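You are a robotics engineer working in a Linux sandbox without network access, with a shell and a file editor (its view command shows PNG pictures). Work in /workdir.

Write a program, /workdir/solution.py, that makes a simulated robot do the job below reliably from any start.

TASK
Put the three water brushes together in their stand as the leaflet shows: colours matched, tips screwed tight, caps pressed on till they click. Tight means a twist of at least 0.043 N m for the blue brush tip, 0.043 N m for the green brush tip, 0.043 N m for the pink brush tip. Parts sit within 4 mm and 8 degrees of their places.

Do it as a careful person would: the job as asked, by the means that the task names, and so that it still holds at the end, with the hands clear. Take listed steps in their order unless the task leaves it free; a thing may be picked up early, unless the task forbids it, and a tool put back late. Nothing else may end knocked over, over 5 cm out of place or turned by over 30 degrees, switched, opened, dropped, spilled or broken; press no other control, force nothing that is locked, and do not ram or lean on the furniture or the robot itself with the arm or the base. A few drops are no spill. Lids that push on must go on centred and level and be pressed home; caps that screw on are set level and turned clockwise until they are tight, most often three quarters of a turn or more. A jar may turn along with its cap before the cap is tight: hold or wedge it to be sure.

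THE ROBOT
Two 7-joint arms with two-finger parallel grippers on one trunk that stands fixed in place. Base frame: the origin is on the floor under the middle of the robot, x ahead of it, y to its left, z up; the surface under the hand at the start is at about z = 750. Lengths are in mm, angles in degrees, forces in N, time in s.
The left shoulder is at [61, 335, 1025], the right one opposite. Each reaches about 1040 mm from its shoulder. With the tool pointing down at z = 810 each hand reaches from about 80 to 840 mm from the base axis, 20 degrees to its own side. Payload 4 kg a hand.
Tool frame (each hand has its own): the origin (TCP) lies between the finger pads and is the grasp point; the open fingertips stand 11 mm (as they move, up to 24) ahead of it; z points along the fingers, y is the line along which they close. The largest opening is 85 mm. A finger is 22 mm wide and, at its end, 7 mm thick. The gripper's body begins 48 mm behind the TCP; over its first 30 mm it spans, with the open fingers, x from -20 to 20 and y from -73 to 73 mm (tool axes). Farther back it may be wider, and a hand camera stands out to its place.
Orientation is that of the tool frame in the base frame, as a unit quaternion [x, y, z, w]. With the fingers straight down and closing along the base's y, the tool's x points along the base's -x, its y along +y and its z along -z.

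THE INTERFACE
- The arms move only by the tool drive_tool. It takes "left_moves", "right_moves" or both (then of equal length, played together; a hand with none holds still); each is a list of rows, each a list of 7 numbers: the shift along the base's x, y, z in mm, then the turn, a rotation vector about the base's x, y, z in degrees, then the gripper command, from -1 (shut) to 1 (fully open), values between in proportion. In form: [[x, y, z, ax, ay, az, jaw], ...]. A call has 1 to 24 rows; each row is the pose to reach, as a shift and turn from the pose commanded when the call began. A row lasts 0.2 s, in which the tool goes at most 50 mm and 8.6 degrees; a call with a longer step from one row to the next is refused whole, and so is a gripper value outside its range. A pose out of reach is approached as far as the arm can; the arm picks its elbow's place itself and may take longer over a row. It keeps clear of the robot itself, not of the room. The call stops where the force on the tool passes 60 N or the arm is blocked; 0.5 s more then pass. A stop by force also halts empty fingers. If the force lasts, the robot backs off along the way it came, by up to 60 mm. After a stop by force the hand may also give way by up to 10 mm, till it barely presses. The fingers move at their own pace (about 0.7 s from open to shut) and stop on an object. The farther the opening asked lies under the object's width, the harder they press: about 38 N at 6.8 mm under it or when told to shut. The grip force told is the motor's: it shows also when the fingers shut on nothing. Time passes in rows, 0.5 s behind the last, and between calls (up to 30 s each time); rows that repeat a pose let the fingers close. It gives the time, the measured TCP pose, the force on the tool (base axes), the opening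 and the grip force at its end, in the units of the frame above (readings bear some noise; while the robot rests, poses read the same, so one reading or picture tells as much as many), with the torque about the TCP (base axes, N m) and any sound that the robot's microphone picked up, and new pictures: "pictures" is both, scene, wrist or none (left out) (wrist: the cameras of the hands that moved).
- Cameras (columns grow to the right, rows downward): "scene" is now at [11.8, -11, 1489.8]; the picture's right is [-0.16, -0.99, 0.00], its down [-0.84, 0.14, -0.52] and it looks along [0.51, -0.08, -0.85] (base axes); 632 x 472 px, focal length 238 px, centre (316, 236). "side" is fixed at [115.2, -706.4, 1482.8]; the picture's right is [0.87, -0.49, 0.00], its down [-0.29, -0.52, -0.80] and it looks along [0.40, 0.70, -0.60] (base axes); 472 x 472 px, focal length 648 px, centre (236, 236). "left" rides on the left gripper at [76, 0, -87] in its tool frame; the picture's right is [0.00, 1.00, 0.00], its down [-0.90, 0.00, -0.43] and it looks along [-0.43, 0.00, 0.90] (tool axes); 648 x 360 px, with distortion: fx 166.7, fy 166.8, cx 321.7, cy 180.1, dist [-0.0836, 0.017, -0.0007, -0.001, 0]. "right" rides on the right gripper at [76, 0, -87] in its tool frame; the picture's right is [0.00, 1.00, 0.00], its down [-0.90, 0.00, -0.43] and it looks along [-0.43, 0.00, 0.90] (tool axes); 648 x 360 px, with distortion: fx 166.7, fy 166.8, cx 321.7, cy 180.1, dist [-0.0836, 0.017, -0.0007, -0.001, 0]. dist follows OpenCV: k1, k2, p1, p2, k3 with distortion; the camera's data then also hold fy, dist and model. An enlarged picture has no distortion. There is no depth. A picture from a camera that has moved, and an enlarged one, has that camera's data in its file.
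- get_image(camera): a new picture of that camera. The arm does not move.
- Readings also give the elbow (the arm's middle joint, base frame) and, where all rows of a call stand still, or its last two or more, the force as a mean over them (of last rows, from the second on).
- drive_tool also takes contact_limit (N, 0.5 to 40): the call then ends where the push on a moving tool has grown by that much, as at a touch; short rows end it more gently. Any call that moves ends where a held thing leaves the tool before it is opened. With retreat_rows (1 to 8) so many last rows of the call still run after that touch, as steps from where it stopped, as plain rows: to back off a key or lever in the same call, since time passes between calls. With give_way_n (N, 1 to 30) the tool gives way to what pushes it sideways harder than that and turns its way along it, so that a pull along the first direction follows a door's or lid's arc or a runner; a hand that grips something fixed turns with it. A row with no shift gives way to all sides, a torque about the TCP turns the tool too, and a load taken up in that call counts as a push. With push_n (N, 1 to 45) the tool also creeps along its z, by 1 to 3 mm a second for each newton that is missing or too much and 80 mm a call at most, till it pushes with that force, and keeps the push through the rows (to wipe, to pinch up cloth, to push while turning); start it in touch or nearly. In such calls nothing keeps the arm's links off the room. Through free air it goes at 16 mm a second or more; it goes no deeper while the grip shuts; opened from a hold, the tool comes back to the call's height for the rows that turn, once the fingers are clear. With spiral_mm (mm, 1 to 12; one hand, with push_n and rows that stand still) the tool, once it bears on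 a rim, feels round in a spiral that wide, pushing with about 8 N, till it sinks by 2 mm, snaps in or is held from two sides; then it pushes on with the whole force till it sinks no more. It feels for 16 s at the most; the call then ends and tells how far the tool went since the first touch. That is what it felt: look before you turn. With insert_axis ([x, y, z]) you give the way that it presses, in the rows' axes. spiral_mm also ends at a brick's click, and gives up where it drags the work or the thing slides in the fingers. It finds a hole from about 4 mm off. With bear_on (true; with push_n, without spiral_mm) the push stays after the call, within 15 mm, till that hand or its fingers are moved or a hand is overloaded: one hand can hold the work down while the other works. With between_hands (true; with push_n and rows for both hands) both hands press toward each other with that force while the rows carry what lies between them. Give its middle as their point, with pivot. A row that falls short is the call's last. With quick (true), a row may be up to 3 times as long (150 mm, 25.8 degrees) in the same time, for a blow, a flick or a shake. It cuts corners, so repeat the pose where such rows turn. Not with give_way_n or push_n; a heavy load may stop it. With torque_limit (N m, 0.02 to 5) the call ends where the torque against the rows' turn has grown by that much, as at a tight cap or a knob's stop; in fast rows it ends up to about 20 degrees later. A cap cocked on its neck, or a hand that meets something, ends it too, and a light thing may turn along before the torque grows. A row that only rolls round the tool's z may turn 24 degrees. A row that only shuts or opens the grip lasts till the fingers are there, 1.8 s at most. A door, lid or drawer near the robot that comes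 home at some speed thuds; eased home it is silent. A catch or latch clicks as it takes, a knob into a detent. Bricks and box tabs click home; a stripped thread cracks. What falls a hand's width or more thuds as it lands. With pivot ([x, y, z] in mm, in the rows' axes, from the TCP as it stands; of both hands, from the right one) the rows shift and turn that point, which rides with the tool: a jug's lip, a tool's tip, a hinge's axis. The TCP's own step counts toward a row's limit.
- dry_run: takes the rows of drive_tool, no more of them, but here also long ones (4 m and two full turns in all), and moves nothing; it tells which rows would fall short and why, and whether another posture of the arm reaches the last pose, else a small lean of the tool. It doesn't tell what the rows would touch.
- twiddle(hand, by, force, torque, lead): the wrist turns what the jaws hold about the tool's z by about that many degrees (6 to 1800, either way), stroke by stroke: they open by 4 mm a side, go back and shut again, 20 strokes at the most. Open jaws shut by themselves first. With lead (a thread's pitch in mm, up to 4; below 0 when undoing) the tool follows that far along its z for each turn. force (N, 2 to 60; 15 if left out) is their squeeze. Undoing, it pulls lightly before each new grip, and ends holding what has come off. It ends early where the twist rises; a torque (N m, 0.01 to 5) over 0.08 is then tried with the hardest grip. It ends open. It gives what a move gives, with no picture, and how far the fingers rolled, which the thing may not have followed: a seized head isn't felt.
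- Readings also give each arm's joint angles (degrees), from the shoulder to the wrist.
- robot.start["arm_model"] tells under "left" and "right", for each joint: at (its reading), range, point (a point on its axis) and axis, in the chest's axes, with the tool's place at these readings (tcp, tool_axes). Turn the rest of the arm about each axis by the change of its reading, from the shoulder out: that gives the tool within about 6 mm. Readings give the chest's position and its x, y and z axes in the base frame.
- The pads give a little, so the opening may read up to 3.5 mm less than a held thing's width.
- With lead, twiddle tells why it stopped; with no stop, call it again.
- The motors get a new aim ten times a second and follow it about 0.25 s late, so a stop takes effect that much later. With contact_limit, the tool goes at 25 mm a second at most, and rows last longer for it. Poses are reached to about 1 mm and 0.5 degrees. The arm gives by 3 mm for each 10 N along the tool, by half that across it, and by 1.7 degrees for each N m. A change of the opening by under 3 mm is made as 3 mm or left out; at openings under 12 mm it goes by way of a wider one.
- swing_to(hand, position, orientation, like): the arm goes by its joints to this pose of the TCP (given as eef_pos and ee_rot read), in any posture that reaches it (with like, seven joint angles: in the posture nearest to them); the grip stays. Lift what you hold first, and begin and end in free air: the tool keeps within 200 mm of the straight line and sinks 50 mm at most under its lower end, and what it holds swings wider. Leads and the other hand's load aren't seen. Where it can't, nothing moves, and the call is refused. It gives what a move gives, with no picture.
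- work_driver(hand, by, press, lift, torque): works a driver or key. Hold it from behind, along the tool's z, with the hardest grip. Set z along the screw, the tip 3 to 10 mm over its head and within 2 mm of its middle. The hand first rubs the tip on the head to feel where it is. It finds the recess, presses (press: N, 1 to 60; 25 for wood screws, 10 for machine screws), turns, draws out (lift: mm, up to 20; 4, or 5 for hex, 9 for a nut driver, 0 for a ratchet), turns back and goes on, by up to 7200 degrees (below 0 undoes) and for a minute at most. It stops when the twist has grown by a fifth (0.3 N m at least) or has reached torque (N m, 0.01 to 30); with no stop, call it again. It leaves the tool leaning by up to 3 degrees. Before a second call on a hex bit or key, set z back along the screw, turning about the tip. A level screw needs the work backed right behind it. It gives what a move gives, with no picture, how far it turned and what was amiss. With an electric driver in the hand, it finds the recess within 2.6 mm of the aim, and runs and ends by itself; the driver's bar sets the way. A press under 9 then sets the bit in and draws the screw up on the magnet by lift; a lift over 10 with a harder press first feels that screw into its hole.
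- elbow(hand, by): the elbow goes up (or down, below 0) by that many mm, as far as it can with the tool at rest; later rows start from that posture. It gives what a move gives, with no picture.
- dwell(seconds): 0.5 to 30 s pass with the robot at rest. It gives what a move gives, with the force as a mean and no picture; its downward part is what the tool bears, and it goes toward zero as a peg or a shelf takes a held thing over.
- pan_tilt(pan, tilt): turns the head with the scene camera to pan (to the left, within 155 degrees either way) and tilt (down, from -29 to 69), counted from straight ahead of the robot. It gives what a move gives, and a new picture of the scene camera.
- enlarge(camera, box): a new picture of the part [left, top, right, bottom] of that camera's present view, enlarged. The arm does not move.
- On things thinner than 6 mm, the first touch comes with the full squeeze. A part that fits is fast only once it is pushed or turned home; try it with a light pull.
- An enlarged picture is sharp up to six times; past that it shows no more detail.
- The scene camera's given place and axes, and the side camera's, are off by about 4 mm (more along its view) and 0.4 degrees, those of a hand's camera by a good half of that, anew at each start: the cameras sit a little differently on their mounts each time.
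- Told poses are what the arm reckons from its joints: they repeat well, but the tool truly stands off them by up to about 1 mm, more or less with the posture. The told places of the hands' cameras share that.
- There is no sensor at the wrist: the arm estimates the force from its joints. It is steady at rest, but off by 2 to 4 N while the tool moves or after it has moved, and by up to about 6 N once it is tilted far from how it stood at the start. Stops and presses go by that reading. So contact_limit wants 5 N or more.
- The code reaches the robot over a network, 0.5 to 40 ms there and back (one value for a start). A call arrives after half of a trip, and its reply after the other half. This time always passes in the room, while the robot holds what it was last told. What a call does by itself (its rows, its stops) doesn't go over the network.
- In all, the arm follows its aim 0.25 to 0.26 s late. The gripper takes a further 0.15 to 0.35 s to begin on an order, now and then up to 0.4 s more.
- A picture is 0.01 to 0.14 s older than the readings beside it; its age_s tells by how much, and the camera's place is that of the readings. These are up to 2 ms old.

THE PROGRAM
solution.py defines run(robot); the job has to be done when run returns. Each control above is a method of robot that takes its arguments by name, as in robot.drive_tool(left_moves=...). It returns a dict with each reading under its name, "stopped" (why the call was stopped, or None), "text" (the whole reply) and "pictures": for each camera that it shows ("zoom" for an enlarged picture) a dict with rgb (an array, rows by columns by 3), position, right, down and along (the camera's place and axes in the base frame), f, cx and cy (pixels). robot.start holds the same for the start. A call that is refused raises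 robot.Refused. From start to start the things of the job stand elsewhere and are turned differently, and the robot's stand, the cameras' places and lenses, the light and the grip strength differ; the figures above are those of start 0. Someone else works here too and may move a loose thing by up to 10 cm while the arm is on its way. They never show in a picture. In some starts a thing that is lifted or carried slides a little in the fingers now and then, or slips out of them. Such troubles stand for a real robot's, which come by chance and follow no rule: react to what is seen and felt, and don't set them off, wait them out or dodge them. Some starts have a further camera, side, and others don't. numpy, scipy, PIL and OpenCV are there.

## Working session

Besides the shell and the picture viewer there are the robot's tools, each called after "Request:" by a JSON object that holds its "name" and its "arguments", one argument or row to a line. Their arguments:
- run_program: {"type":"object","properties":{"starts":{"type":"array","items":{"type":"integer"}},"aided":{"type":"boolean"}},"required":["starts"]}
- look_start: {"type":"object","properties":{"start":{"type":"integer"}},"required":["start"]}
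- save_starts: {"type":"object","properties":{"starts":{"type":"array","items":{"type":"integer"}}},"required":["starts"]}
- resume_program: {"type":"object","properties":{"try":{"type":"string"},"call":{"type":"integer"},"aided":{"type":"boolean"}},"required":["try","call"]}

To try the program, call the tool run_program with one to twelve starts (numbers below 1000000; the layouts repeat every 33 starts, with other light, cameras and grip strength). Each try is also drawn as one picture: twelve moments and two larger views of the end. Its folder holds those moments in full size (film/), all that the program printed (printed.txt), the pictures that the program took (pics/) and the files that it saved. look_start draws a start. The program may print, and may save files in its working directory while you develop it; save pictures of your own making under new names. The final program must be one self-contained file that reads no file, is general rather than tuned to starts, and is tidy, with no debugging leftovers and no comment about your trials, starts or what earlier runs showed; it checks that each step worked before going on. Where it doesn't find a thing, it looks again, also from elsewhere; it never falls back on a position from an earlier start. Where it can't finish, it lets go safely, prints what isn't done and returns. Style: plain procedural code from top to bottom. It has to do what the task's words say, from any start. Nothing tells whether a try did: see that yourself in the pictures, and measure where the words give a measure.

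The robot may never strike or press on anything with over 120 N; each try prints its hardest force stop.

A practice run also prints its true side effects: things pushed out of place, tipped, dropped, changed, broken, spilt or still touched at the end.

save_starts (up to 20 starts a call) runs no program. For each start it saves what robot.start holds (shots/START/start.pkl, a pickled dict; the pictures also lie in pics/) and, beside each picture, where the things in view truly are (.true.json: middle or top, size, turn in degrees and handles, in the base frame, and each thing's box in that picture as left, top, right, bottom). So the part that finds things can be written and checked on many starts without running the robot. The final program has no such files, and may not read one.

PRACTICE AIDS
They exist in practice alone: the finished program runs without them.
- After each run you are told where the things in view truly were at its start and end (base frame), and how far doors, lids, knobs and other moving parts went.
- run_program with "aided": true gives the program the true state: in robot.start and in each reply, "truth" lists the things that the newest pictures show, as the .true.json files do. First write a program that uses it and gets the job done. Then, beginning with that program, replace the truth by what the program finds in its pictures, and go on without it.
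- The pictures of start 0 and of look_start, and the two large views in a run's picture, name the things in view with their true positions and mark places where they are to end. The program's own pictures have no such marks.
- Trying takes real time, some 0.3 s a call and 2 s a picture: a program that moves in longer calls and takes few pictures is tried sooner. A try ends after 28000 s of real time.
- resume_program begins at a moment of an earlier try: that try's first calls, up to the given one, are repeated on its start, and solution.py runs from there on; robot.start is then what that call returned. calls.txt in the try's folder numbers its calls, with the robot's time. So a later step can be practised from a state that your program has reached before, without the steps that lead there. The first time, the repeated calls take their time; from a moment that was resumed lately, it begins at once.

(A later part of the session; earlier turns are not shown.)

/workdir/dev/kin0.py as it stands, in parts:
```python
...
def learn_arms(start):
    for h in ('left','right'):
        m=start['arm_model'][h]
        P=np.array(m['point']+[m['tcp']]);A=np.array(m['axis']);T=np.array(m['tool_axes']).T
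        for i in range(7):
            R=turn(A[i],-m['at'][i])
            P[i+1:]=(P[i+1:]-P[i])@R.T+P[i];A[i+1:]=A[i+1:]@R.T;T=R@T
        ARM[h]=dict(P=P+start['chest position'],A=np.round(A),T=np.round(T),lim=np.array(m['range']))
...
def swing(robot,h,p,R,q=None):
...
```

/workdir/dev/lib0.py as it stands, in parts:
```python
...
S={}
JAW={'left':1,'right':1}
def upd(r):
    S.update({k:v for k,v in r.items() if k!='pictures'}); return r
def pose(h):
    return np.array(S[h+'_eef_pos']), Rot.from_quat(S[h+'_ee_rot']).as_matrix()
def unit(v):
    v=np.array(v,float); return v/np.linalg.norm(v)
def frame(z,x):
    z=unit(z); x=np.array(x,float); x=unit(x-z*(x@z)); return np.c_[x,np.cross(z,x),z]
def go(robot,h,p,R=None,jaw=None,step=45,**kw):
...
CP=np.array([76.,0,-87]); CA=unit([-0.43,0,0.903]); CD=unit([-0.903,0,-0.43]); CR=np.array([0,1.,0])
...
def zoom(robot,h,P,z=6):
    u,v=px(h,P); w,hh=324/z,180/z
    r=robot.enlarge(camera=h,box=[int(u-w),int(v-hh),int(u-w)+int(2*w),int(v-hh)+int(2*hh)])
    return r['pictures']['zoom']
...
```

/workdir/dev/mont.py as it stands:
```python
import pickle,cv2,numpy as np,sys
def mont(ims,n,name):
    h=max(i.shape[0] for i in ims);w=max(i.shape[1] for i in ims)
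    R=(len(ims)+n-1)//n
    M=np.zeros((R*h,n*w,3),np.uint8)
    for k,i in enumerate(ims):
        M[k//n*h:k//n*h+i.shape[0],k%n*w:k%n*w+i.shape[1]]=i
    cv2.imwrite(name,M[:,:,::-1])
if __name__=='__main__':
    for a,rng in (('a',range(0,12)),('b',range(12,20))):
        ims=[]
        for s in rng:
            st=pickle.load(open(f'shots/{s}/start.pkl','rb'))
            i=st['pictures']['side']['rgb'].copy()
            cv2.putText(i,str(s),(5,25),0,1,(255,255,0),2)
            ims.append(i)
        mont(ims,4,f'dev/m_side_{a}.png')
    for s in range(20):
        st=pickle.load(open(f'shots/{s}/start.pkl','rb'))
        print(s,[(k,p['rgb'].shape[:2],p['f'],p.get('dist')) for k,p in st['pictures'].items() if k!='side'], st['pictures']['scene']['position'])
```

Request:
{"name": "run_program", "arguments": {
  "starts": [0,2,3,5,8,10,11,13,15,17,18,19],
  "aided": true
}}

```text
start 0: the program ran to its end; ended at 38 s after 31 calls; force stops 0; side effects: none; picture: runs/006_start0/film.png
truly, at the start (base frame, mm): water brush stand middle [520.0, 0.0, 780.0], turned -90.0 degrees; blue brush barrel middle [395.0, -5.0, 770.0], turned 89.0 degrees; green brush barrel middle [445.0, -5.0, 770.0], turned 89.0 degrees; pink brush barrel middle [345.0, -5.0, 770.0], turned 89.0 degrees; blue brush tip middle [574.0, 183.0, 769.0], turned 48.0 degrees; water brush cap middle [516.0, -233.0, 771.0], turned -147.0 degrees; green brush tip middle [431.0, 80.0, 767.0], turned -176.0 degrees; water brush cap middle [567.0, -182.0, 771.0], turned 13.0 degrees; pink brush tip middle [576.0, 3.0, 767.0], turned -56.0 degrees; water brush cap middle [390.0, -152.0, 771.0], turned 24.0 degrees; water brush drawing board middle [565.0, 0.0, 762.0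], turned -90.0 degrees; leaflet middle [722.0, 0.0, 895.0], turned -90.0 degrees
truly, at the end (base frame, mm): water brush stand middle [520.0, 0.0, 780.0], turned -90.0 degrees; blue brush barrel middle [395.0, -5.0, 770.0], turned 89.0 degrees; green brush barrel middle [445.0, -5.0, 770.0], turned 89.0 degrees; pink brush barrel middle [345.0, -5.0, 770.0], turned 89.0 degrees; blue brush tip middle [574.0, 183.0, 769.0], turned 48.0 degrees; water brush cap middle [516.0, -233.0, 771.0], turned -147.0 degrees; green brush tip middle [431.0, 80.0, 767.0], turned -176.0 degrees; water brush cap middle [567.0, -182.0, 771.0], turned 13.0 degrees; pink brush tip middle [576.0, 3.0, 767.0], turned -56.0 degrees; water brush cap middle [390.0, -152.0, 771.0], turned 24.0 degrees

start 2: the program ran to its end; ended at 51 s after 36 calls; force stops 0; side effects: none; picture: runs/006_start2/film.png
truly, at the start (base frame, mm): water brush stand middle [439.0, 3.0, 780.0], turned 84.0 degrees; blue brush barrel middle [295.0, 46.0, 770.0], turned 90.0 degrees; green brush barrel middle [345.0, 46.0, 770.0], turned 90.0 degrees; pink brush barrel middle [245.0, 46.0, 770.0], turned 90.0 degrees; blue brush tip middle [245.0, 148.0, 769.0], turned -153.0 degrees; water brush cap middle [312.0, -99.0, 771.0], turned 174.0 degrees; green brush tip middle [285.0, 144.0, 767.0], turned 18.0 degrees; water brush cap middle [487.0, -149.0, 771.0], turned -42.0 degrees; pink brush tip middle [425.0, 190.0, 767.0], turned 38.0 degrees; water brush cap middle [362.0, -212.0, 759.0], turned 131.0 degrees; leaflet middle [622.0, 50.0, 895.0], turned -90.0 degrees; water brush drawing board middle [465.0, 50.0, 762.0], turned -90.0 degrees
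truly, at the end (base frame, mm): water brush stand middle [439.0, 3.0, 780.0], turned 84.0 degrees; blue brush barrel middle [295.0, 46.0, 770.0], turned 90.0 degrees; green brush barrel middle [345.0, 46.0, 770.0], turned 90.0 degrees; pink brush barrel middle [245.0, 46.0, 770.0], turned 90.0 degrees; blue brush tip middle [245.0, 148.0, 769.0], turned -153.0 degrees; water brush cap middle [312.0, -99.0, 771.0], turned 174.0 degrees; green brush tip middle [285.0, 144.0, 767.0], turned 18.0 degrees; water brush cap middle [487.0, -149.0, 771.0], turned -42.0 degrees; pink brush tip middle [425.0, 190.0, 767.0], turned 38.0 degrees; water brush cap middle [362.0, -212.0, 759.0], turned 131.0 degrees

start 3: the program ran to its end; ended at 49 s after 36 calls; force stops 0; side effects: none; picture: runs/006_start3/film.png
truly, at the start (base frame, mm): water brush stand middle [450.0, 167.0, 780.0], turned 95.0 degrees; blue brush barrel middle [295.0, 146.0, 770.0], turned 91.0 degrees; green brush barrel middle [345.0, 146.0, 770.0], turned 91.0 degrees; pink brush barrel middle [245.0, 146.0, 770.0], turned 91.0 degrees; blue brush tip middle [449.0, 320.0, 769.0], turned 34.0 degrees; water brush cap middle [454.0, -25.0, 771.0], turned 98.0 degrees; green brush tip middle [373.0, 182.0, 767.0], turned -67.0 degrees; water brush cap middle [251.0, -29.0, 771.0], turned -20.0 degrees; pink brush tip middle [248.0, 257.0, 767.0], turned 134.0 degrees; water brush cap middle [547.0, -124.0, 759.0], turned -36.0 degrees; leaflet middle [622.0, 150.0, 895.0], turned -90.0 degrees; water brush drawing board middle [465.0, 150.0, 762.0], turned -90.0 degrees
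truly, at the end (base frame, mm): water brush stand middle [450.0, 167.0, 780.0], turned 95.0 degrees; blue brush barrel middle [295.0, 146.0, 770.0], turned 91.0 degrees; green brush barrel middle [345.0, 146.0, 770.0], turned 91.0 degrees; pink brush barrel middle [245.0, 146.0, 770.0], turned 91.0 degrees; blue brush tip middle [449.0, 320.0, 769.0], turned 34.0 degrees; water brush cap middle [454.0, -25.0, 771.0], turned 98.0 degrees; green brush tip middle [373.0, 182.0, 767.0], turned -67.0 degrees; water brush cap middle [251.0, -29.0, 771.0], turned -20.0 degrees; pink brush tip middle [248.0, 257.0, 767.0], turned 134.0 degrees; water brush cap middle [547.0, -124.0, 759.0], turned -36.0 degrees

start 5: the program ran to its end; ended at 47 s after 36 calls; force stops 0; side effects: none; picture: runs/006_start5/film.png
truly, at the start (base frame, mm): water brush stand middle [419.0, 172.0, 780.0], turned 91.0 degrees; blue brush barrel middle [295.0, 195.0, 770.0], turned 89.0 degrees; green brush barrel middle [345.0, 195.0, 770.0], turned 89.0 degrees; pink brush barrel middle [245.0, 195.0, 770.0], turned 89.0 degrees; blue brush tip middle [209.0, 318.0, 769.0], turned -93.0 degrees; water brush cap middle [489.0, 217.0, 771.0], turned -156.0 degrees; green brush tip middle [260.0, 70.0, 768.0], turned -130.0 degrees; water brush cap middle [458.0, -25.0, 771.0], turned 91.0 degrees; pink brush tip middle [426.0, 415.0, 768.0], turned -179.0 degrees; water brush cap middle [498.0, 80.0, 771.0], turned -28.0 degrees; leaflet middle [622.0, 200.0, 895.0], turned -90.0 degrees; water brush drawing board middle [465.0, 200.0, 762.0], turned -90.0 degrees
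truly, at the end (base frame, mm): water brush stand middle [419.0, 172.0, 780.0], turned 91.0 degrees; blue brush barrel middle [295.0, 195.0, 770.0], turned 89.0 degrees; green brush barrel middle [345.0, 195.0, 770.0], turned 89.0 degrees; pink brush barrel middle [245.0, 195.0, 770.0], turned 89.0 degrees; blue brush tip middle [209.0, 318.0, 769.0], turned -93.0 degrees; water brush cap middle [489.0, 217.0, 771.0], turned -156.0 degrees; green brush tip middle [260.0, 70.0, 768.0], turned -130.0 degrees; water brush cap middle [458.0, -25.0, 771.0], turned 91.0 degrees; pink brush tip middle [426.0, 415.0, 768.0], turned -179.0 degrees; water brush cap middle [498.0, 80.0, 771.0], turned -28.0 degrees

start 8: the program ran to its end; ended at 40 s after 31 calls; force stops 0; side effects: none; picture: runs/006_start8/film.png
truly, at the start (base frame, mm): water brush stand middle [470.0, 200.0, 780.0], turned -90.0 degrees; blue brush barrel middle [345.0, 195.0, 770.0], turned 89.0 degrees; green brush barrel middle [395.0, 195.0, 770.0], turned 89.0 degrees; pink brush barrel middle [295.0, 195.0, 770.0], turned 89.0 degrees; blue brush tip middle [428.0, 333.0, 769.0], turned -9.0 degrees; water brush cap middle [551.0, 105.0, 771.0], turned 150.0 degrees; green brush tip middle [377.0, 390.0, 768.0], turned -103.0 degrees; water brush cap middle [355.0, 117.0, 771.0], turned -89.0 degrees; pink brush tip middle [472.0, 443.0, 755.0], turned 136.0 degrees; water brush cap middle [258.0, 235.0, 771.0], turned 16.0 degrees; water brush drawing board middle [515.0, 200.0, 762.0], turned -90.0 degrees; leaflet middle [672.0, 200.0, 895.0], turned -90.0 degrees
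truly, at the end (base frame, mm): water brush stand middle [470.0, 200.0, 780.0], turned -90.0 degrees; blue brush barrel middle [345.0, 195.0, 770.0], turned 89.0 degrees; green brush barrel middle [395.0, 195.0, 770.0], turned 89.0 degrees; pink brush barrel middle [295.0, 195.0, 770.0], turned 89.0 degrees; blue brush tip middle [428.0, 333.0, 769.0], turned -9.0 degrees; water brush cap middle [551.0, 105.0, 771.0], turned 150.0 degrees; green brush tip middle [377.0, 390.0, 768.0], turned -103.0 degrees; water brush cap middle [355.0, 117.0, 771.0], turned -89.0 degrees; pink brush tip middle [472.0, 443.0, 755.0], turned 136.0 degrees; water brush cap middle [258.0, 235.0, 771.0], turned 16.0 degrees

start 10: the program ran to its end; ended at 52 s after 36 calls; force stops 0; side effects: none; picture: runs/006_start10/film.png
truly, at the start (base frame, mm): water brush stand middle [545.0, 180.0, 780.0], turned -99.0 degrees; blue brush barrel middle [395.0, 146.0, 770.0], turned 91.0 degrees; green brush barrel middle [445.0, 146.0, 770.0], turned 91.0 degrees; pink brush barrel middle [345.0, 146.0, 770.0], turned 91.0 degrees; blue brush tip middle [339.0, 384.0, 769.0], turned -13.0 degrees; water brush cap middle [513.0, -139.0, 759.0], turned -97.0 degrees; green brush tip middle [459.0, 304.0, 767.0], turned 160.0 degrees; water brush cap middle [574.0, -22.0, 771.0], turned 52.0 degrees; pink brush tip middle [586.0, 361.0, 767.0], turned 139.0 degrees; water brush cap middle [309.0, 150.0, 771.0], turned 45.0 degrees; water brush drawing board middle [565.0, 150.0, 762.0], turned -90.0 degrees; leaflet middle [722.0, 150.0, 895.0], turned -90.0 degrees
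truly, at the end (base frame, mm): water brush stand middle [545.0, 180.0, 780.0], turned -99.0 degrees; blue brush barrel middle [395.0, 146.0, 770.0], turned 91.0 degrees; green brush barrel middle [445.0, 146.0, 770.0], turned 91.0 degrees; pink brush barrel middle [345.0, 146.0, 770.0], turned 91.0 degrees; blue brush tip middle [339.0, 384.0, 769.0], turned -13.0 degrees; water brush cap middle [513.0, -139.0, 759.0], turned -97.0 degrees; green brush tip middle [459.0, 304.0, 767.0], turned 160.0 degrees; water brush cap middle [574.0, -22.0, 771.0], turned 52.0 degrees; pink brush tip middle [586.0, 361.0, 767.0], turned 139.0 degrees; water brush cap middle [309.0, 150.0, 771.0], turned 45.0 degrees

start 11: the program ran to its end; ended at 46 s after 24 calls; force stops 0; side effects: none; picture: runs/006_start11/film.png
truly, at the start (base frame, mm): water brush stand middle [704.0, 50.0, 780.0], turned -50.0 degrees; blue brush barrel middle [601.0, -42.0, 770.0], turned 135.0 degrees; green brush barrel middle [636.0, -7.0, 770.0], turned 135.0 degrees; pink brush barrel middle [565.0, -77.0, 770.0], turned 135.0 degrees; blue brush tip middle [745.0, 105.0, 769.0], turned -36.0 degrees; water brush cap middle [828.0, -41.0, 771.0], turned -27.0 degrees; green brush tip middle [373.0, 36.0, 755.0], turned -114.0 degrees; water brush cap middle [713.0, -59.0, 771.0], turned 178.0 degrees; pink brush tip middle [434.0, 17.0, 768.0], turned 131.0 degrees; water brush cap middle [517.0, 35.0, 771.0], turned -149.0 degrees; water brush drawing board middle [718.0, 81.0, 762.0], turned -45.0 degrees
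truly, at the end (base frame, mm): water brush stand middle [704.0, 50.0, 780.0], turned -50.0 degrees; blue brush barrel middle [601.0, -42.0, 770.0], turned 135.0 degrees; green brush barrel middle [636.0, -7.0, 770.0], turned 135.0 degrees; pink brush barrel middle [565.0, -77.0, 770.0], turned 135.0 degrees; blue brush tip middle [745.0, 105.0, 769.0], turned -36.0 degrees; water brush cap middle [828.0, -41.0, 771.0], turned -27.0 degrees; green brush tip middle [373.0, 36.0, 755.0], turned -114.0 degrees; water brush cap middle [713.0, -59.0, 771.0], turned 178.0 degrees; pink brush tip middle [434.0, 17.0, 768.0], turned 131.0 degrees; water brush cap middle [517.0, 35.0, 771.0], turned -149.0 degrees
attempt to get argmin of an empty sequence

start 13: the program ran to its end; ended at 35 s after 33 calls; force stops 0; side effects: none; picture: runs/006_start13/film.png
truly, at the start (base frame, mm): water brush stand middle [436.0, 7.0, 780.0], turned 100.0 degrees; blue brush barrel middle [295.0, -5.0, 770.0], turned 90.0 degrees; green brush barrel middle [345.0, -5.0, 770.0], turned 90.0 degrees; pink brush barrel middle [245.0, -5.0, 770.0], turned 90.0 degrees; blue brush tip middle [491.0, 243.0, 756.0], turned 172.0 degrees; water brush cap middle [272.0, -111.0, 771.0], turned 146.0 degrees; green brush tip middle [298.0, 66.0, 768.0], turned -180.0 degrees; water brush cap middle [468.0, -231.0, 771.0], turned -155.0 degrees; pink brush tip middle [350.0, -98.0, 768.0], turned 85.0 degrees; water brush cap middle [462.0, -168.0, 771.0], turned -155.0 degrees; leaflet middle [622.0, 0.0, 895.0], turned -90.0 degrees; water brush drawing board middle [465.0, 0.0, 762.0], turned -90.0 degrees
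truly, at the end (base frame, mm): water brush stand middle [436.0, 7.0, 780.0], turned 100.0 degrees; blue brush barrel middle [295.0, -5.0, 770.0], turned 90.0 degrees; green brush barrel middle [345.0, -5.0, 770.0], turned 90.0 degrees; pink brush barrel middle [245.0, -5.0, 770.0], turned 90.0 degrees; blue brush tip middle [491.0, 243.0, 756.0], turned 172.0 degrees; water brush cap middle [272.0, -111.0, 771.0], turned 146.0 degrees; green brush tip middle [298.0, 66.0, 768.0], turned -180.0 degrees; water brush cap middle [468.0, -231.0, 771.0], turned -155.0 degrees; pink brush tip middle [350.0, -98.0, 768.0], turned 85.0 degrees; water brush cap middle [462.0, -168.0, 771.0], turned -155.0 degrees

start 15: the program ran to its end; ended at 45 s after 31 calls; force stops 0; side effects: none; picture: runs/006_start15/film.png
truly, at the start (base frame, mm): water brush stand middle [614.0, -7.0, 780.0], turned 93.0 degrees; blue brush barrel middle [445.0, -4.0, 770.0], turned 92.0 degrees; green brush barrel middle [495.0, -4.0, 770.0], turned 92.0 degrees; pink brush barrel middle [395.0, -4.0, 770.0], turned 92.0 degrees; blue brush tip middle [367.0, 209.0, 769.0], turned -75.0 degrees; water brush cap middle [376.0, -264.0, 759.0], turned 38.0 degrees; green brush tip middle [572.0, 259.0, 756.0], turned 104.0 degrees; water brush cap middle [668.0, -244.0, 759.0], turned -91.0 degrees; pink brush tip middle [574.0, 139.0, 767.0], turned -92.0 degrees; water brush cap middle [588.0, -225.0, 771.0], turned -54.0 degrees; water brush drawing board middle [615.0, 0.0, 762.0], turned -90.0 degrees; leaflet middle [772.0, 0.0, 895.0], turned -90.0 degrees
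truly, at the end (base frame, mm): water brush stand middle [614.0, -7.0, 780.0], turned 93.0 degrees; blue brush barrel middle [445.0, -4.0, 770.0], turned 92.0 degrees; green brush barrel middle [495.0, -4.0, 770.0], turned 92.0 degrees; pink brush barrel middle [395.0, -4.0, 770.0], turned 92.0 degrees; blue brush tip middle [367.0, 209.0, 769.0], turned -75.0 degrees; water brush cap middle [376.0, -264.0, 759.0], turned 38.0 degrees; green brush tip middle [572.0, 259.0, 756.0], turned 104.0 degrees; water brush cap middle [668.0, -244.0, 759.0], turned -91.0 degrees; pink brush tip middle [574.0, 139.0, 767.0], turned -92.0 degrees; water brush cap middle [588.0, -225.0, 771.0], turned -54.0 degrees

start 17: the program ran to its end; ended at 53 s after 33 calls; force stops 0; side effects: none; picture: runs/006_start17/film.png
truly, at the start (base frame, mm): water brush stand middle [470.0, 50.0, 780.0], turned -90.0 degrees; blue brush barrel middle [345.0, 46.0, 770.0], turned 89.0 degrees; green brush barrel middle [395.0, 46.0, 770.0], turned 89.0 degrees; pink brush barrel middle [295.0, 46.0, 770.0], turned 89.0 degrees; blue brush tip middle [298.0, 278.0, 769.0], turned -151.0 degrees; water brush cap middle [342.0, 182.0, 771.0], turned -55.0 degrees; green brush tip middle [294.0, 150.0, 767.0], turned 115.0 degrees; water brush cap middle [487.0, -160.0, 771.0], turned -32.0 degrees; pink brush tip middle [507.0, 246.0, 767.0], turned 179.0 degrees; water brush cap middle [521.0, -206.0, 759.0], turned -84.0 degrees; leaflet middle [672.0, 50.0, 895.0], turned -90.0 degrees; water brush drawing board middle [515.0, 50.0, 762.0], turned -90.0 degrees
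truly, at the end (base frame, mm): water brush stand middle [470.0, 50.0, 780.0], turned -90.0 degrees; blue brush barrel middle [345.0, 46.0, 770.0], turned 89.0 degrees; green brush barrel middle [395.0, 46.0, 770.0], turned 89.0 degrees; pink brush barrel middle [295.0, 46.0, 770.0], turned 89.0 degrees; blue brush tip middle [298.0, 278.0, 769.0], turned -151.0 degrees; water brush cap middle [342.0, 182.0, 771.0], turned -55.0 degrees; green brush tip middle [294.0, 150.0, 767.0], turned 115.0 degrees; water brush cap middle [487.0, -160.0, 771.0], turned -32.0 degrees; pink brush tip middle [507.0, 246.0, 767.0], turned 179.0 degrees; water brush cap middle [521.0, -206.0, 759.0], turned -84.0 degrees

start 18: the program ran to its end; ended at 56 s after 33 calls; force stops 0; side effects: none; picture: runs/006_start18/film.png
truly, at the start (base frame, mm): water brush stand middle [520.0, 50.0, 780.0], turned -90.0 degrees; blue brush barrel middle [395.0, 46.0, 770.0], turned 89.0 degrees; green brush barrel middle [445.0, 46.0, 770.0], turned 89.0 degrees; pink brush barrel middle [345.0, 46.0, 770.0], turned 89.0 degrees; blue brush tip middle [431.0, 292.0, 761.0], turned 127.0 degrees; water brush cap middle [452.0, -116.0, 771.0], turned 57.0 degrees; green brush tip middle [596.0, 212.0, 767.0], turned -31.0 degrees; water brush cap middle [583.0, 47.0, 771.0], turned 143.0 degrees; pink brush tip middle [461.0, 204.0, 767.0], turned -157.0 degrees; water brush cap middle [547.0, -135.0, 771.0], turned -108.0 degrees; water brush drawing board middle [565.0, 50.0, 762.0], turned -90.0 degrees; leaflet middle [722.0, 50.0, 895.0], turned -90.0 degrees
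truly, at the end (base frame, mm): water brush stand middle [520.0, 50.0, 780.0], turned -90.0 degrees; blue brush barrel middle [395.0, 46.0, 770.0], turned 89.0 degrees; green brush barrel middle [445.0, 46.0, 770.0], turned 89.0 degrees; pink brush barrel middle [345.0, 46.0, 770.0], turned 89.0 degrees; blue brush tip middle [431.0, 292.0, 761.0], turned 127.0 degrees; water brush cap middle [452.0, -116.0, 771.0], turned 57.0 degrees; green brush tip middle [596.0, 212.0, 767.0], turned -31.0 degrees; water brush cap middle [583.0, 47.0, 771.0], turned 143.0 degrees; pink brush tip middle [461.0, 204.0, 767.0], turned -157.0 degrees; water brush cap middle [547.0, -135.0, 771.0], turned -108.0 degrees

start 19: the program ran to its end; ended at 44 s after 31 calls; force stops 0; side effects: none; picture: runs/006_start19/film.png
truly, at the start (base frame, mm): water brush stand middle [476.0, -66.0, 780.0], turned 172.0 degrees; blue brush barrel middle [445.0, 45.0, 770.0], turned 84.0 degrees; green brush barrel middle [495.0, 45.0, 770.0], turned 84.0 degrees; pink brush barrel middle [395.0, 45.0, 770.0], turned 84.0 degrees; blue brush tip middle [534.0, 326.0, 756.0], turned -70.0 degrees; water brush cap middle [440.0, -219.0, 759.0], turned 91.0 degrees; green brush tip middle [495.0, 208.0, 767.0], turned 160.0 degrees; water brush cap middle [466.0, -161.0, 771.0], turned -151.0 degrees; pink brush tip middle [537.0, 261.0, 767.0], turned -9.0 degrees; water brush cap middle [639.0, -210.0, 759.0], turned 68.0 degrees; water brush drawing board middle [615.0, 50.0, 762.0], turned -90.0 degrees; leaflet middle [772.0, 50.0, 895.0], turned -90.0 degrees
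truly, at the end (base frame, mm): water brush stand middle [476.0, -66.0, 780.0], turned 172.0 degrees; blue brush barrel middle [445.0, 45.0, 770.0], turned 84.0 degrees; green brush barrel middle [495.0, 45.0, 770.0], turned 84.0 degrees; pink brush barrel middle [395.0, 45.0, 770.0], turned 84.0 degrees; blue brush tip middle [534.0, 326.0, 756.0], turned -70.0 degrees; water brush cap middle [440.0, -219.0, 759.0], turned 91.0 degrees; green brush tip middle [495.0, 208.0, 767.0], turned 160.0 degrees; water brush cap middle [466.0, -161.0, 771.0], turned -151.0 degrees; pink brush tip middle [537.0, 261.0, 767.0], turned -9.0 degrees; water brush cap middle [639.0, -210.0, 759.0], turned 68.0 degrees
```

```bash
cd /workdir; ls runs; df -h . | tail -1
```

```text
002_start0
003_start0
004_start0
005_start0
006_start0
006_start10
006_start11
006_start13
006_start15
006_start17
006_start18
006_start19
006_start2
006_start3
006_start5
006_start8
/dev/vda        252G  1.9G   80G   3% /
```

```bash
cd /workdir; cat > dev/tv.py <<'EOF'
import pickle,cv2,numpy as np,sys,glob
sys.path.insert(0,'dev')
from mont import mont
def top(pics,c,yaw,z=768,sc=1):
    a=np.radians(yaw);B=np.array([[np.cos(a),-np.sin(a)],[np.sin(a),np.cos(a)]])
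    Y,X=np.meshgrid(np.arange(370,-370,-sc),np.arange(130,-330,-sc))
    P=np.stack([X,Y],-1)@B.T+c[:2];P=np.dstack([P,0*X+z])
    out=np.zeros(X.shape+(3,),'u1')
    for p in pics:
        D=P-p['position'];d=D@p['along'];u=p['cx']+p['f']*(D@p['right'])/d-.5;v=p['cy']+p['f']*(D@p['down'])/d-.5
        H,W=p['rgb'].shape[:2];m=(u>0)&(v>0)&(u<W-1)&(v<H-1)
        out[m]=cv2.remap(p['rgb'],u.astype('f4'),v.astype('f4'),cv2.INTER_LINEAR)[m]
    return out
if __name__=='__main__':
  for name,ss in (('o',(0,2,8,11)),('o2',(15,17,18,19))):
    ims=[]
    for s in ss:
        d=pickle.load(open(f'runs/006_start{s}/survey.pkl','rb'))
        c=np.array(d['board']['centre']);yaw=d['board']['yaw']+90
        ims+=[top(d['scene'],c,yaw),top(d.get('left',[])+d.get('right',[]),c,yaw)]
    mont(ims,2,f'dev/{name}.png')
EOF
python3 dev/tv.py
```

```text
(no output)
```

View /workdir/dev/o.png

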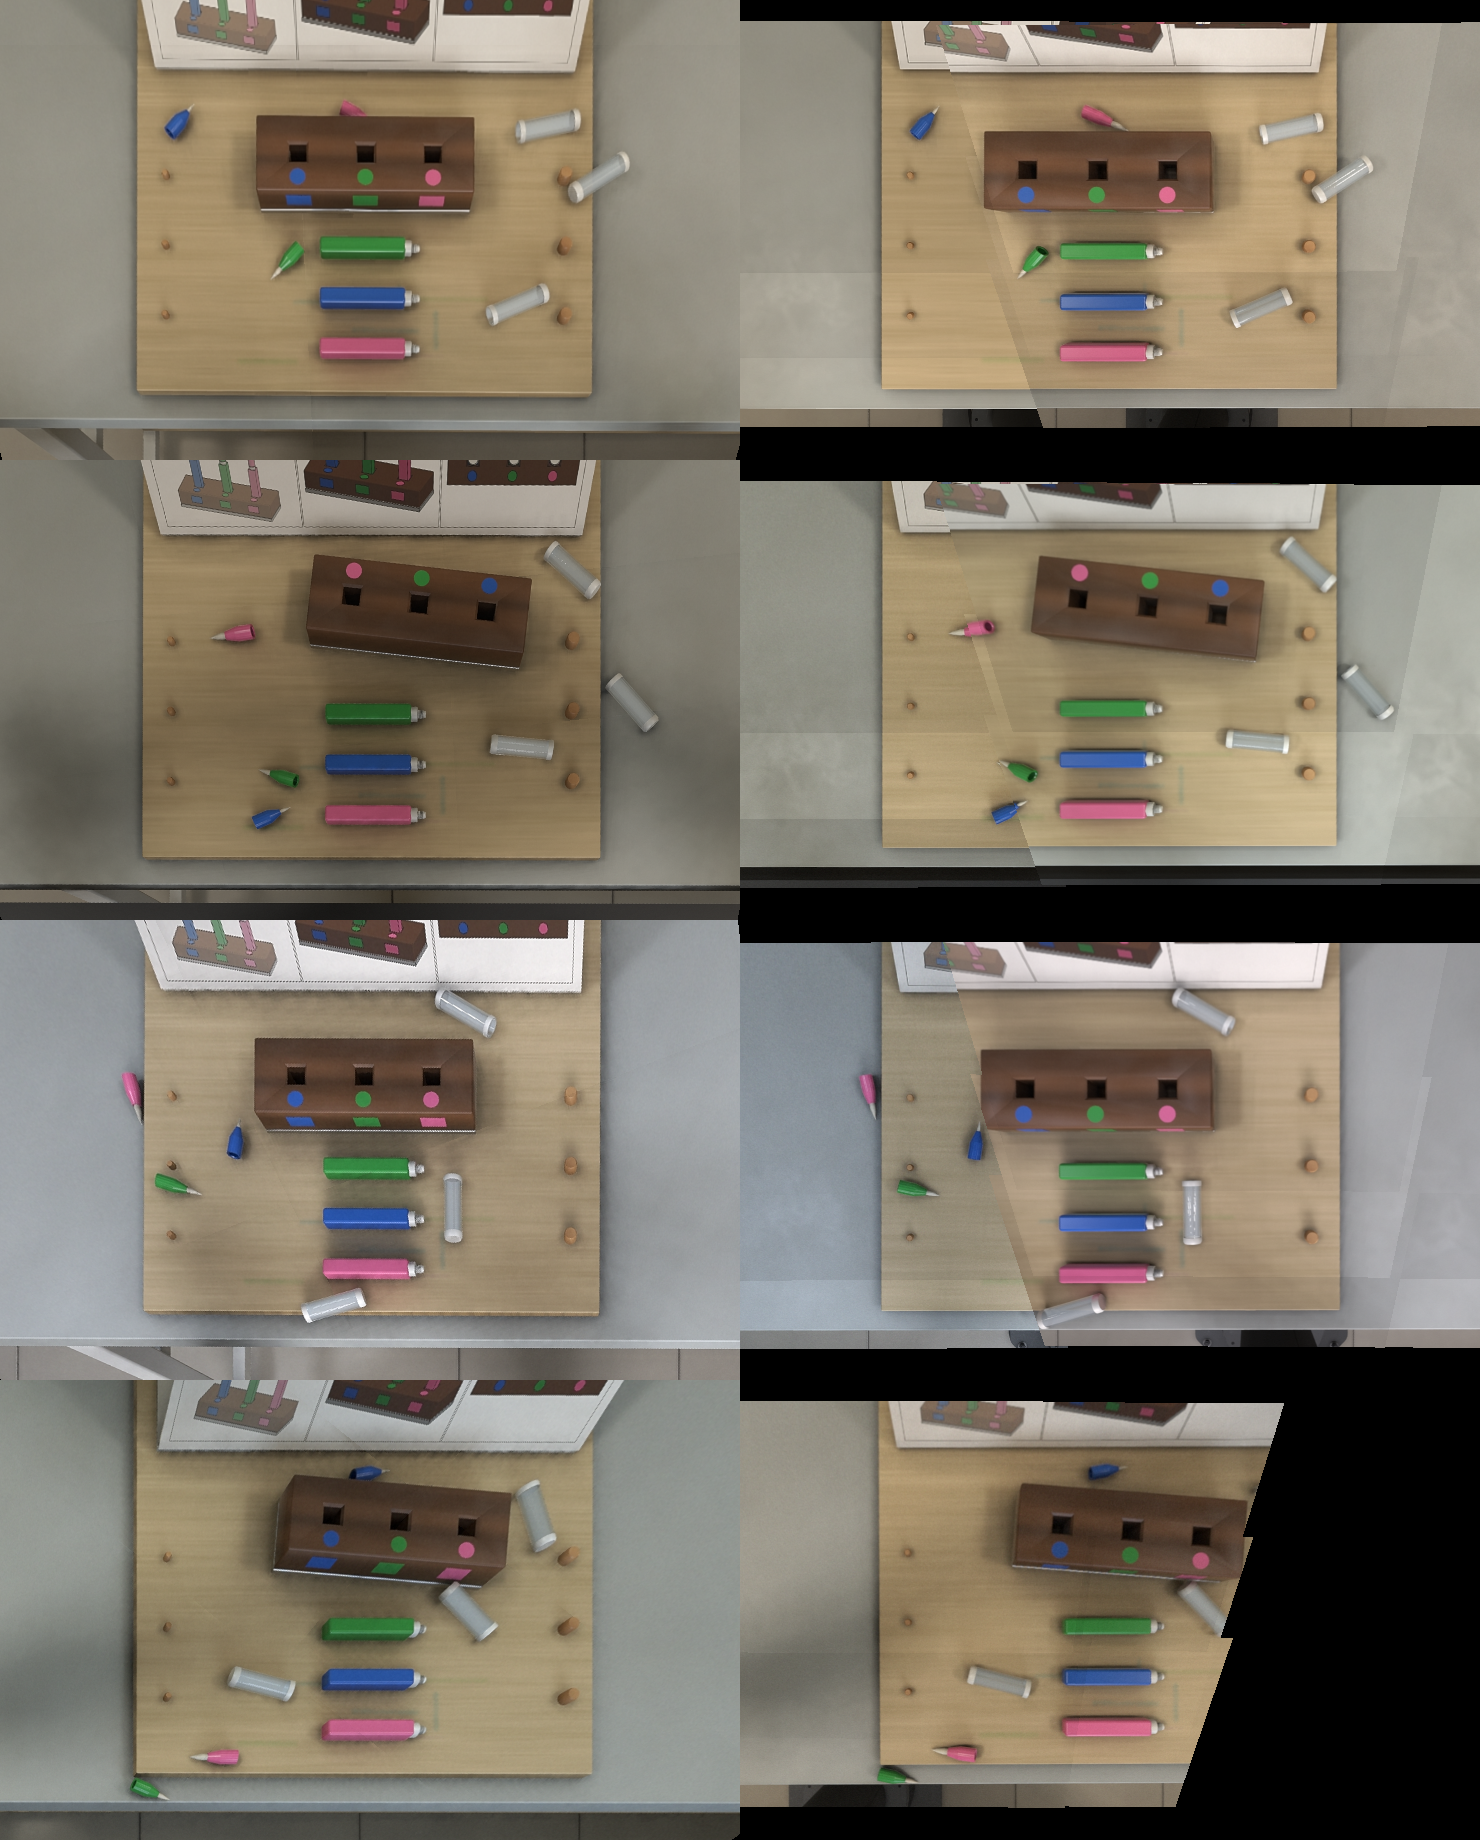

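View /workdir/dev/o2.png

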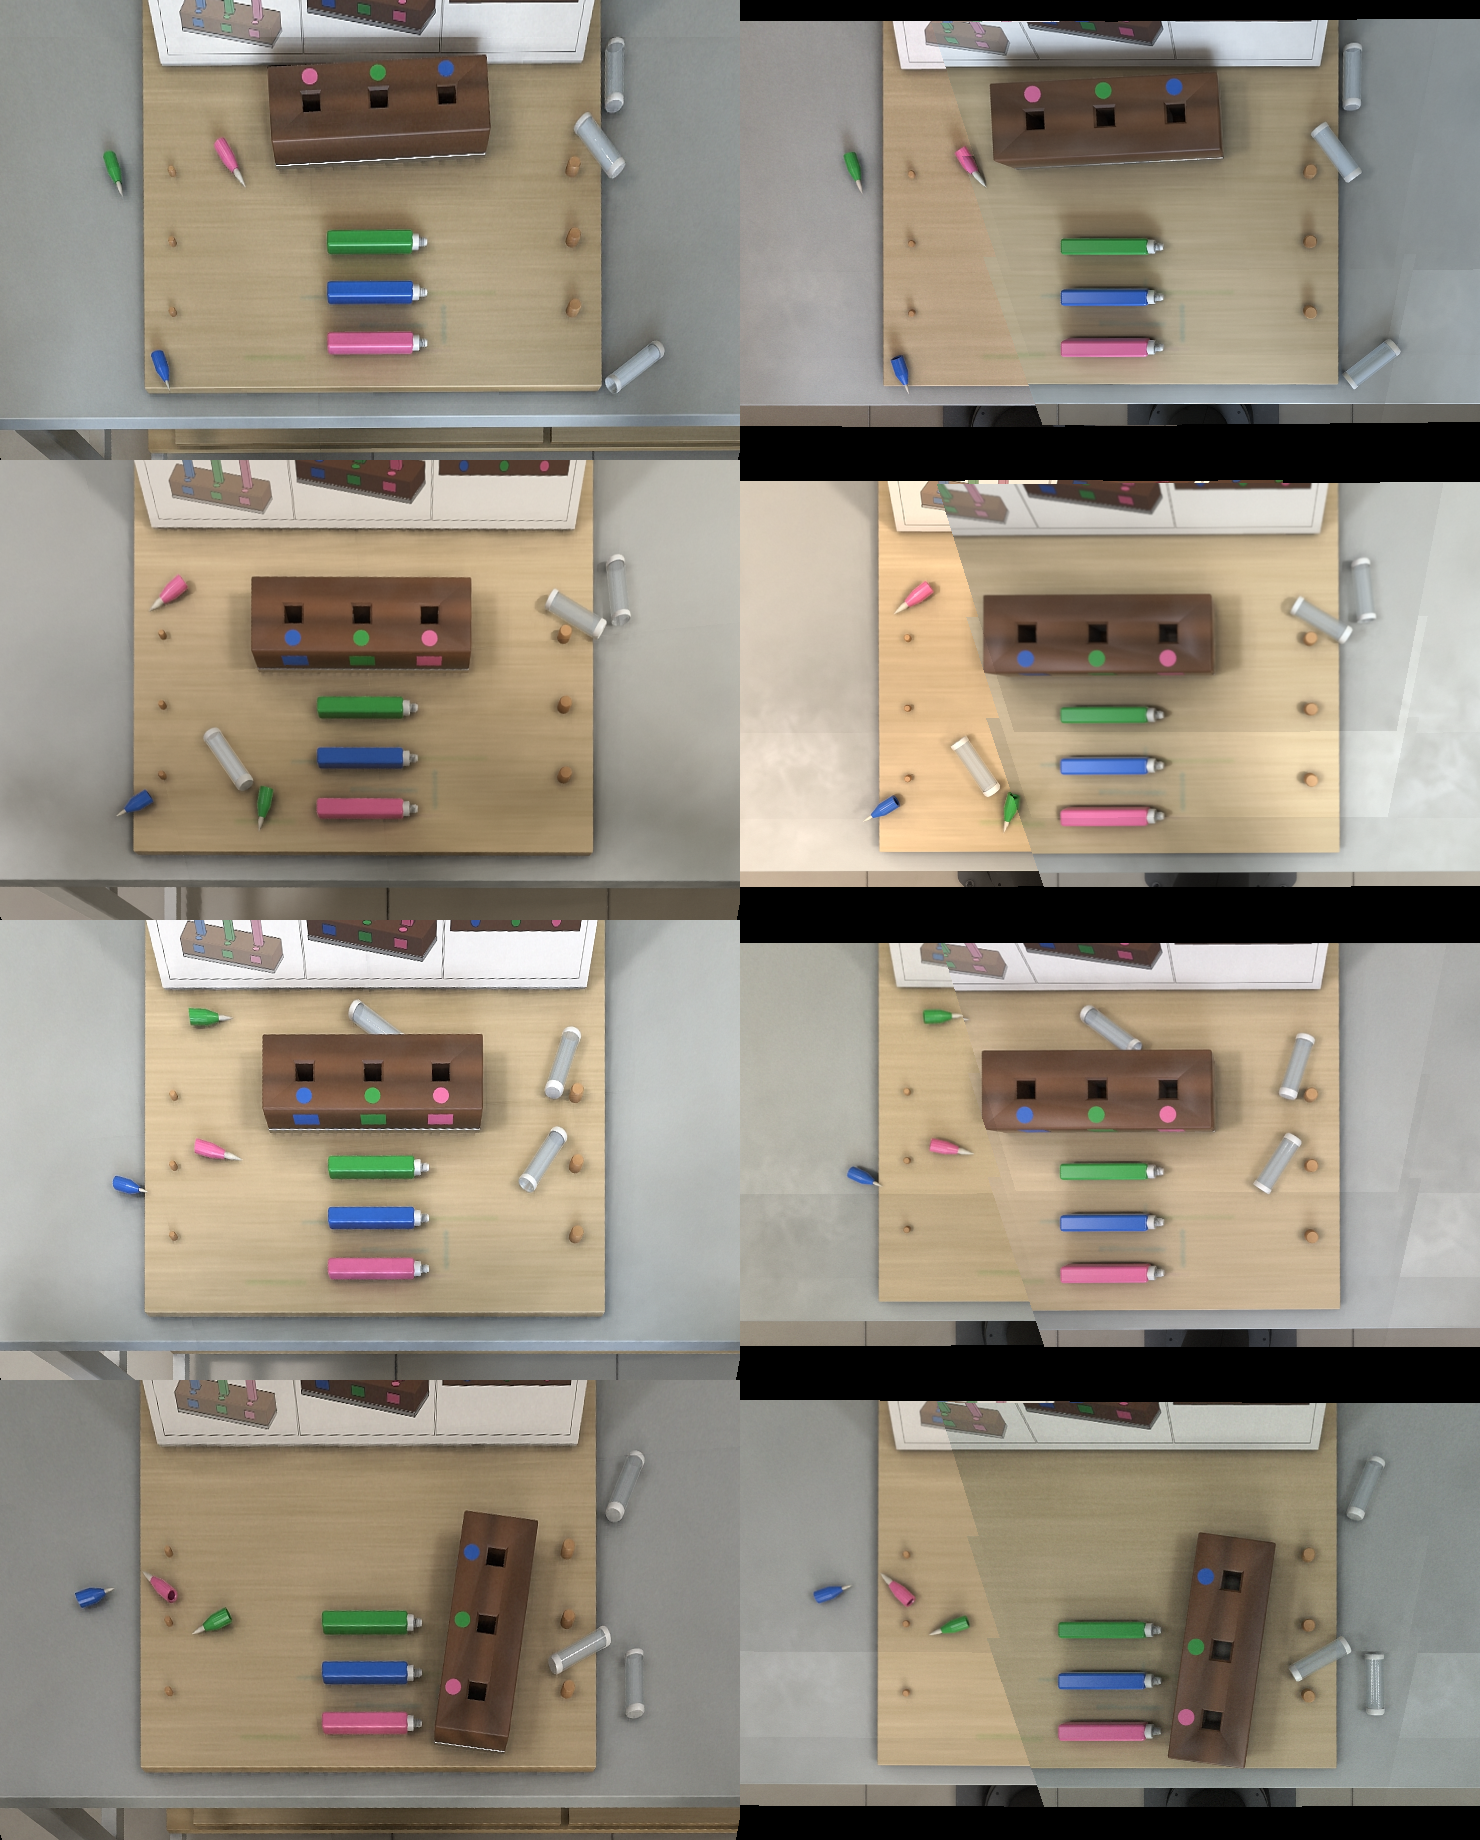

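```bash
cd /workdir; cat > dev/exp0.py <<'EOF'
UP=np.array([0,0,1.])
def jawof(w): return float(np.clip(w/85.2*2-1,-1,1))
def grip(robot,h,w):
    JAW[h]=jawof(w); r=upd(robot.drive_tool(**{h+'_moves':[[0,0,0,0,0,0,JAW[h]]]}))
    print('grip',w,S[h+'_width'],S[h+'_grip_force'],S[h+'_force'],pose(h)[0],r['stopped'])
def brief(r,h):
    print('  |'.join(l for l in r['text'].split('\n') if not any(k in l for k in ('chest','head pan','elbow','joint',('right' if h=='left' else 'left')+'_'))))
def grasp_frame(a,theta,flip=1):
    a=unit(a); up=unit(UP-a*a[2]); t=np.radians(theta)
    return frame(-np.cos(t)*up-np.sin(t)*a,flip*a)
def place_frame(az,theta,flip=1):
    hd=np.array([np.cos(np.radians(az)),np.sin(np.radians(az)),0]); t=np.radians(theta)
    return frame(np.cos(t)*hd-np.sin(t)*UP,flip*(np.sin(t)*hd+np.cos(t)*UP))
def observe(robot,h,P,az,el=20,dist=220,off=8):
    d=np.array([np.cos(np.radians(az))*np.cos(np.radians(el+off+25)),np.sin(np.radians(az))*np.cos(np.radians(el+off+25)),-np.sin(np.radians(el+off+25))])
    v=np.array([np.cos(np.radians(az))*np.cos(np.radians(el)),np.sin(np.radians(az))*np.cos(np.radians(el)),-np.sin(np.radians(el))])
    R=frame(d,[0,0,-1]); swing(robot,h,np.array(P)-v*dist-R@CP,R)
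def barrel(robot,h,c,yaw,sock,theta=40,az=0,off=(0,0)):
    a=-np.array([np.cos(np.radians(yaw)),np.sin(np.radians(yaw)),0]); g=np.array(c)+a*12
    R=grasp_frame(a,theta); p=g-R[:,2]*14
    swing(robot,h,p+[0,0,90],R); grip(robot,h,30)
    go(robot,h,p-R[:,2]*25,R)
    r=go(robot,h,p+[0,0,-10],R,step=4,contact_limit=6); brief(r,h)
    go(robot,h,pose(h)[0]+[0,0,2.5],R)
    p,R=pose(h); b=R.T@(np.array(c)-a*49.5-p)
    grip(robot,h,12)
    go(robot,h,p+[0,0,100],R)
    R=place_frame(az,theta); p=np.array([*sock,798])+[*off,0]-R@b
    swing(robot,h,p+[0,0,40],R)
    go(robot,h,p+[0,0,5],R)
    zoom(robot,h,[*sock,810],3)
    r=go(robot,h,p+[0,0,-40],R,step=4,contact_limit=8); brief(r,h); print('depth',p[2]-pose(h)[0][2])
    grip(robot,h,30)
    go(robot,h,pose(h)[0]-R[:,2]*50+[0,0,30],R)
EOF
cat dev/lib0.py dev/kin0.py dev/exp0.py > solution.py; cat >> solution.py <<'EOF'
def run(robot):
    upd(robot.start); learn_arms(robot.start)
    D=frame([0,0,-1],[-1,0,0])
    swing(robot,'left',[330,400,1050],D)
    barrel(robot,'right',[445,-5,770],89.3,(520,0))
    barrel(robot,'right',[395,-5,770],89.3,(520,65),off=(2,0))
    barrel(robot,'right',[345,-5,770],89.3,(520,-65),off=(0,2))
    observe(robot,'left',[520,0,865],-60)
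    zoom(robot,'left',[520,0,850],2)
    zoom(robot,'left',[520,0,865],6)
EOF
sed -i 's/^    print(.swing.*$/    pass/; s/,.q.,S\[h+._joint angles.\]//' solution.py
```

```text
(no output)
```

Request:
{"name": "run_program", "arguments": {
  "starts": [0]
}}

```text
start 0: the program crashed; ended at 16 s after 9 calls; force stops 0; side effects: wb green is still touched; picture: runs/007_start0/film.png
truly, at the start (base frame, mm): water brush stand middle [520.0, 0.0, 780.0], turned -90.0 degrees; blue brush barrel middle [395.0, -5.0, 770.0], turned 89.0 degrees; green brush barrel middle [445.0, -5.0, 770.0], turned 89.0 degrees; pink brush barrel middle [345.0, -5.0, 770.0], turned 89.0 degrees; blue brush tip middle [574.0, 183.0, 769.0], turned 48.0 degrees; water brush cap middle [516.0, -233.0, 771.0], turned -147.0 degrees; green brush tip middle [431.0, 80.0, 767.0], turned -176.0 degrees; water brush cap middle [567.0, -182.0, 771.0], turned 13.0 degrees; pink brush tip middle [576.0, 3.0, 767.0], turned -56.0 degrees; water brush cap middle [390.0, -152.0, 771.0], turned 24.0 degrees; water brush drawing board middle [565.0, 0.0, 762.0], turned -90.0 degrees; leaflet middle [722.0, 0.0, 895.0], turned -90.0 degrees
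truly, at the end (base frame, mm): water brush stand middle [520.0, 0.0, 780.0], turned -90.0 degrees; blue brush barrel middle [395.0, -4.0, 770.0], turned 89.0 degrees; green brush barrel middle [444.0, -5.0, 870.0], turned -122.0 degrees; pink brush barrel middle [345.0, -4.0, 770.0], turned 89.0 degrees; blue brush tip middle [574.0, 183.0, 769.0], turned 48.0 degrees; water brush cap middle [516.0, -233.0, 771.0], turned -147.0 degrees; green brush tip middle [431.0, 80.0, 767.0], turned -176.0 degrees; water brush cap middle [567.0, -182.0, 771.0], turned 13.0 degrees; pink brush tip middle [576.0, 3.0, 767.0], turned -56.0 degrees; water brush cap middle [390.0, -152.0, 771.0], turned 23.0 degrees; water brush drawing board middle [565.0, 0.0, 762.0], turned -90.0 degrees; leaflet middle [722.0, 0.0, 895.0], turned -90.0 degrees
, 62.0, 110.4, 34.7, 91.0, 142.2]
left_elbow: [84.2, 596.0, 1350.2]
right_eef_pos: [444.8, -36.2, 789.7]
right_ee_rot: [-0.66, 0.669, 0.24, 0.244]
right_force: [0.3, -1.2, 2.0]
right_torque: [-0.01, -0.01, 0.07]
right_width: 30.4
right_grip_force: 0.6
right_joint angles: [-12.0, 52.4, -38.0, 116.4, -48.7, 13.0, -54.7]
right_elbow: [382.0, -405.2, 1284.9]
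right joints allow a turn about the tool's z of: [140.0, -350.0]
chest position: [-0.1, 0.0, 1024.8]
chest axes: [[1.0, 0.0, 0.0], [0.0, 1.0, 0.0], [0.0, 0.0, 1.0]]
head pan, tilt: [-9.2, 58.7]
stopped in row 6 (right hand): the force on the tool changed by as much as was asked; the commanded pose now lies on the row's line, as far along as the tool got
go right [444.74 -26.   770.72] err [  0.06 -10.2   18.98] [ 0.02 -0.06 -0.1 ] F [0.3, -1.2, 2.0] w 30.4 t 13.5
time_s: 13.5  |right_eef_pos: [444.8, -36.2, 789.7]  |right_ee_rot: [-0.66, 0.669, 0.24, 0.244]  |right_force: [0.3, -1.2, 2.0]  |right_torque: [-0.01, -0.01, 0.07]  |right_width: 30.4  |right_grip_force: 0.6  |stopped in row 6 (right hand): the force on the tool changed by as much as was asked; the commanded pose now lies on the row's line, as far along as the tool got
go right [444.8 -36.2 792.2] err [-0.2 -0.4 -0.6] [ 0.02  0.1  -0.04] F [0.1, -0.2, 0.6] w 30.0 t 14.2
grip 12 16.0 17.6 [0.5, 0.1, 1.4] [444.5 -36.5 791.7] None
go right [444.6 -36.6 891.6] err [-0.7  0.   0.2] [-0.18 -0.08  0.23] F [-1.5, -0.6, -0.9] w 16.0 t 16.5
Traceback (most recent call last):
  File "solution.py", line 137, in run
    barrel(robot,'right',[445,-5,770],89.3,(520,0))
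    ~~~~~~^^^^^^^^^^^^^^^^^^^^^^^^^^^^^^^^^^^^^^^^^
  File "solution.py", line 127, in barrel
    swing(robot,h,p+[0,0,40],R)
    ~~~~~^^^^^^^^^^^^^^^^^^^^^^
  File "solution.py", line 96, in swing
    r=upd(robot.swing_to(hand=h,position=list(map(float,p)),orientation=Rot.from_matrix(R).as_quat().tolist(),like=q.tolist()))
          ~~~~~~~~~~~~~~^^^^^^^^^^^^^^^^^^^^^^^^^^^^^^^^^^^^^^^^^^^^^^^^^^^^^^^^^^^^^^^^^^^^^^^^^^^^^^^^^^^^^^^^^^^^^^^^^^^^^^
Refused: it found no way there; nothing moved
```

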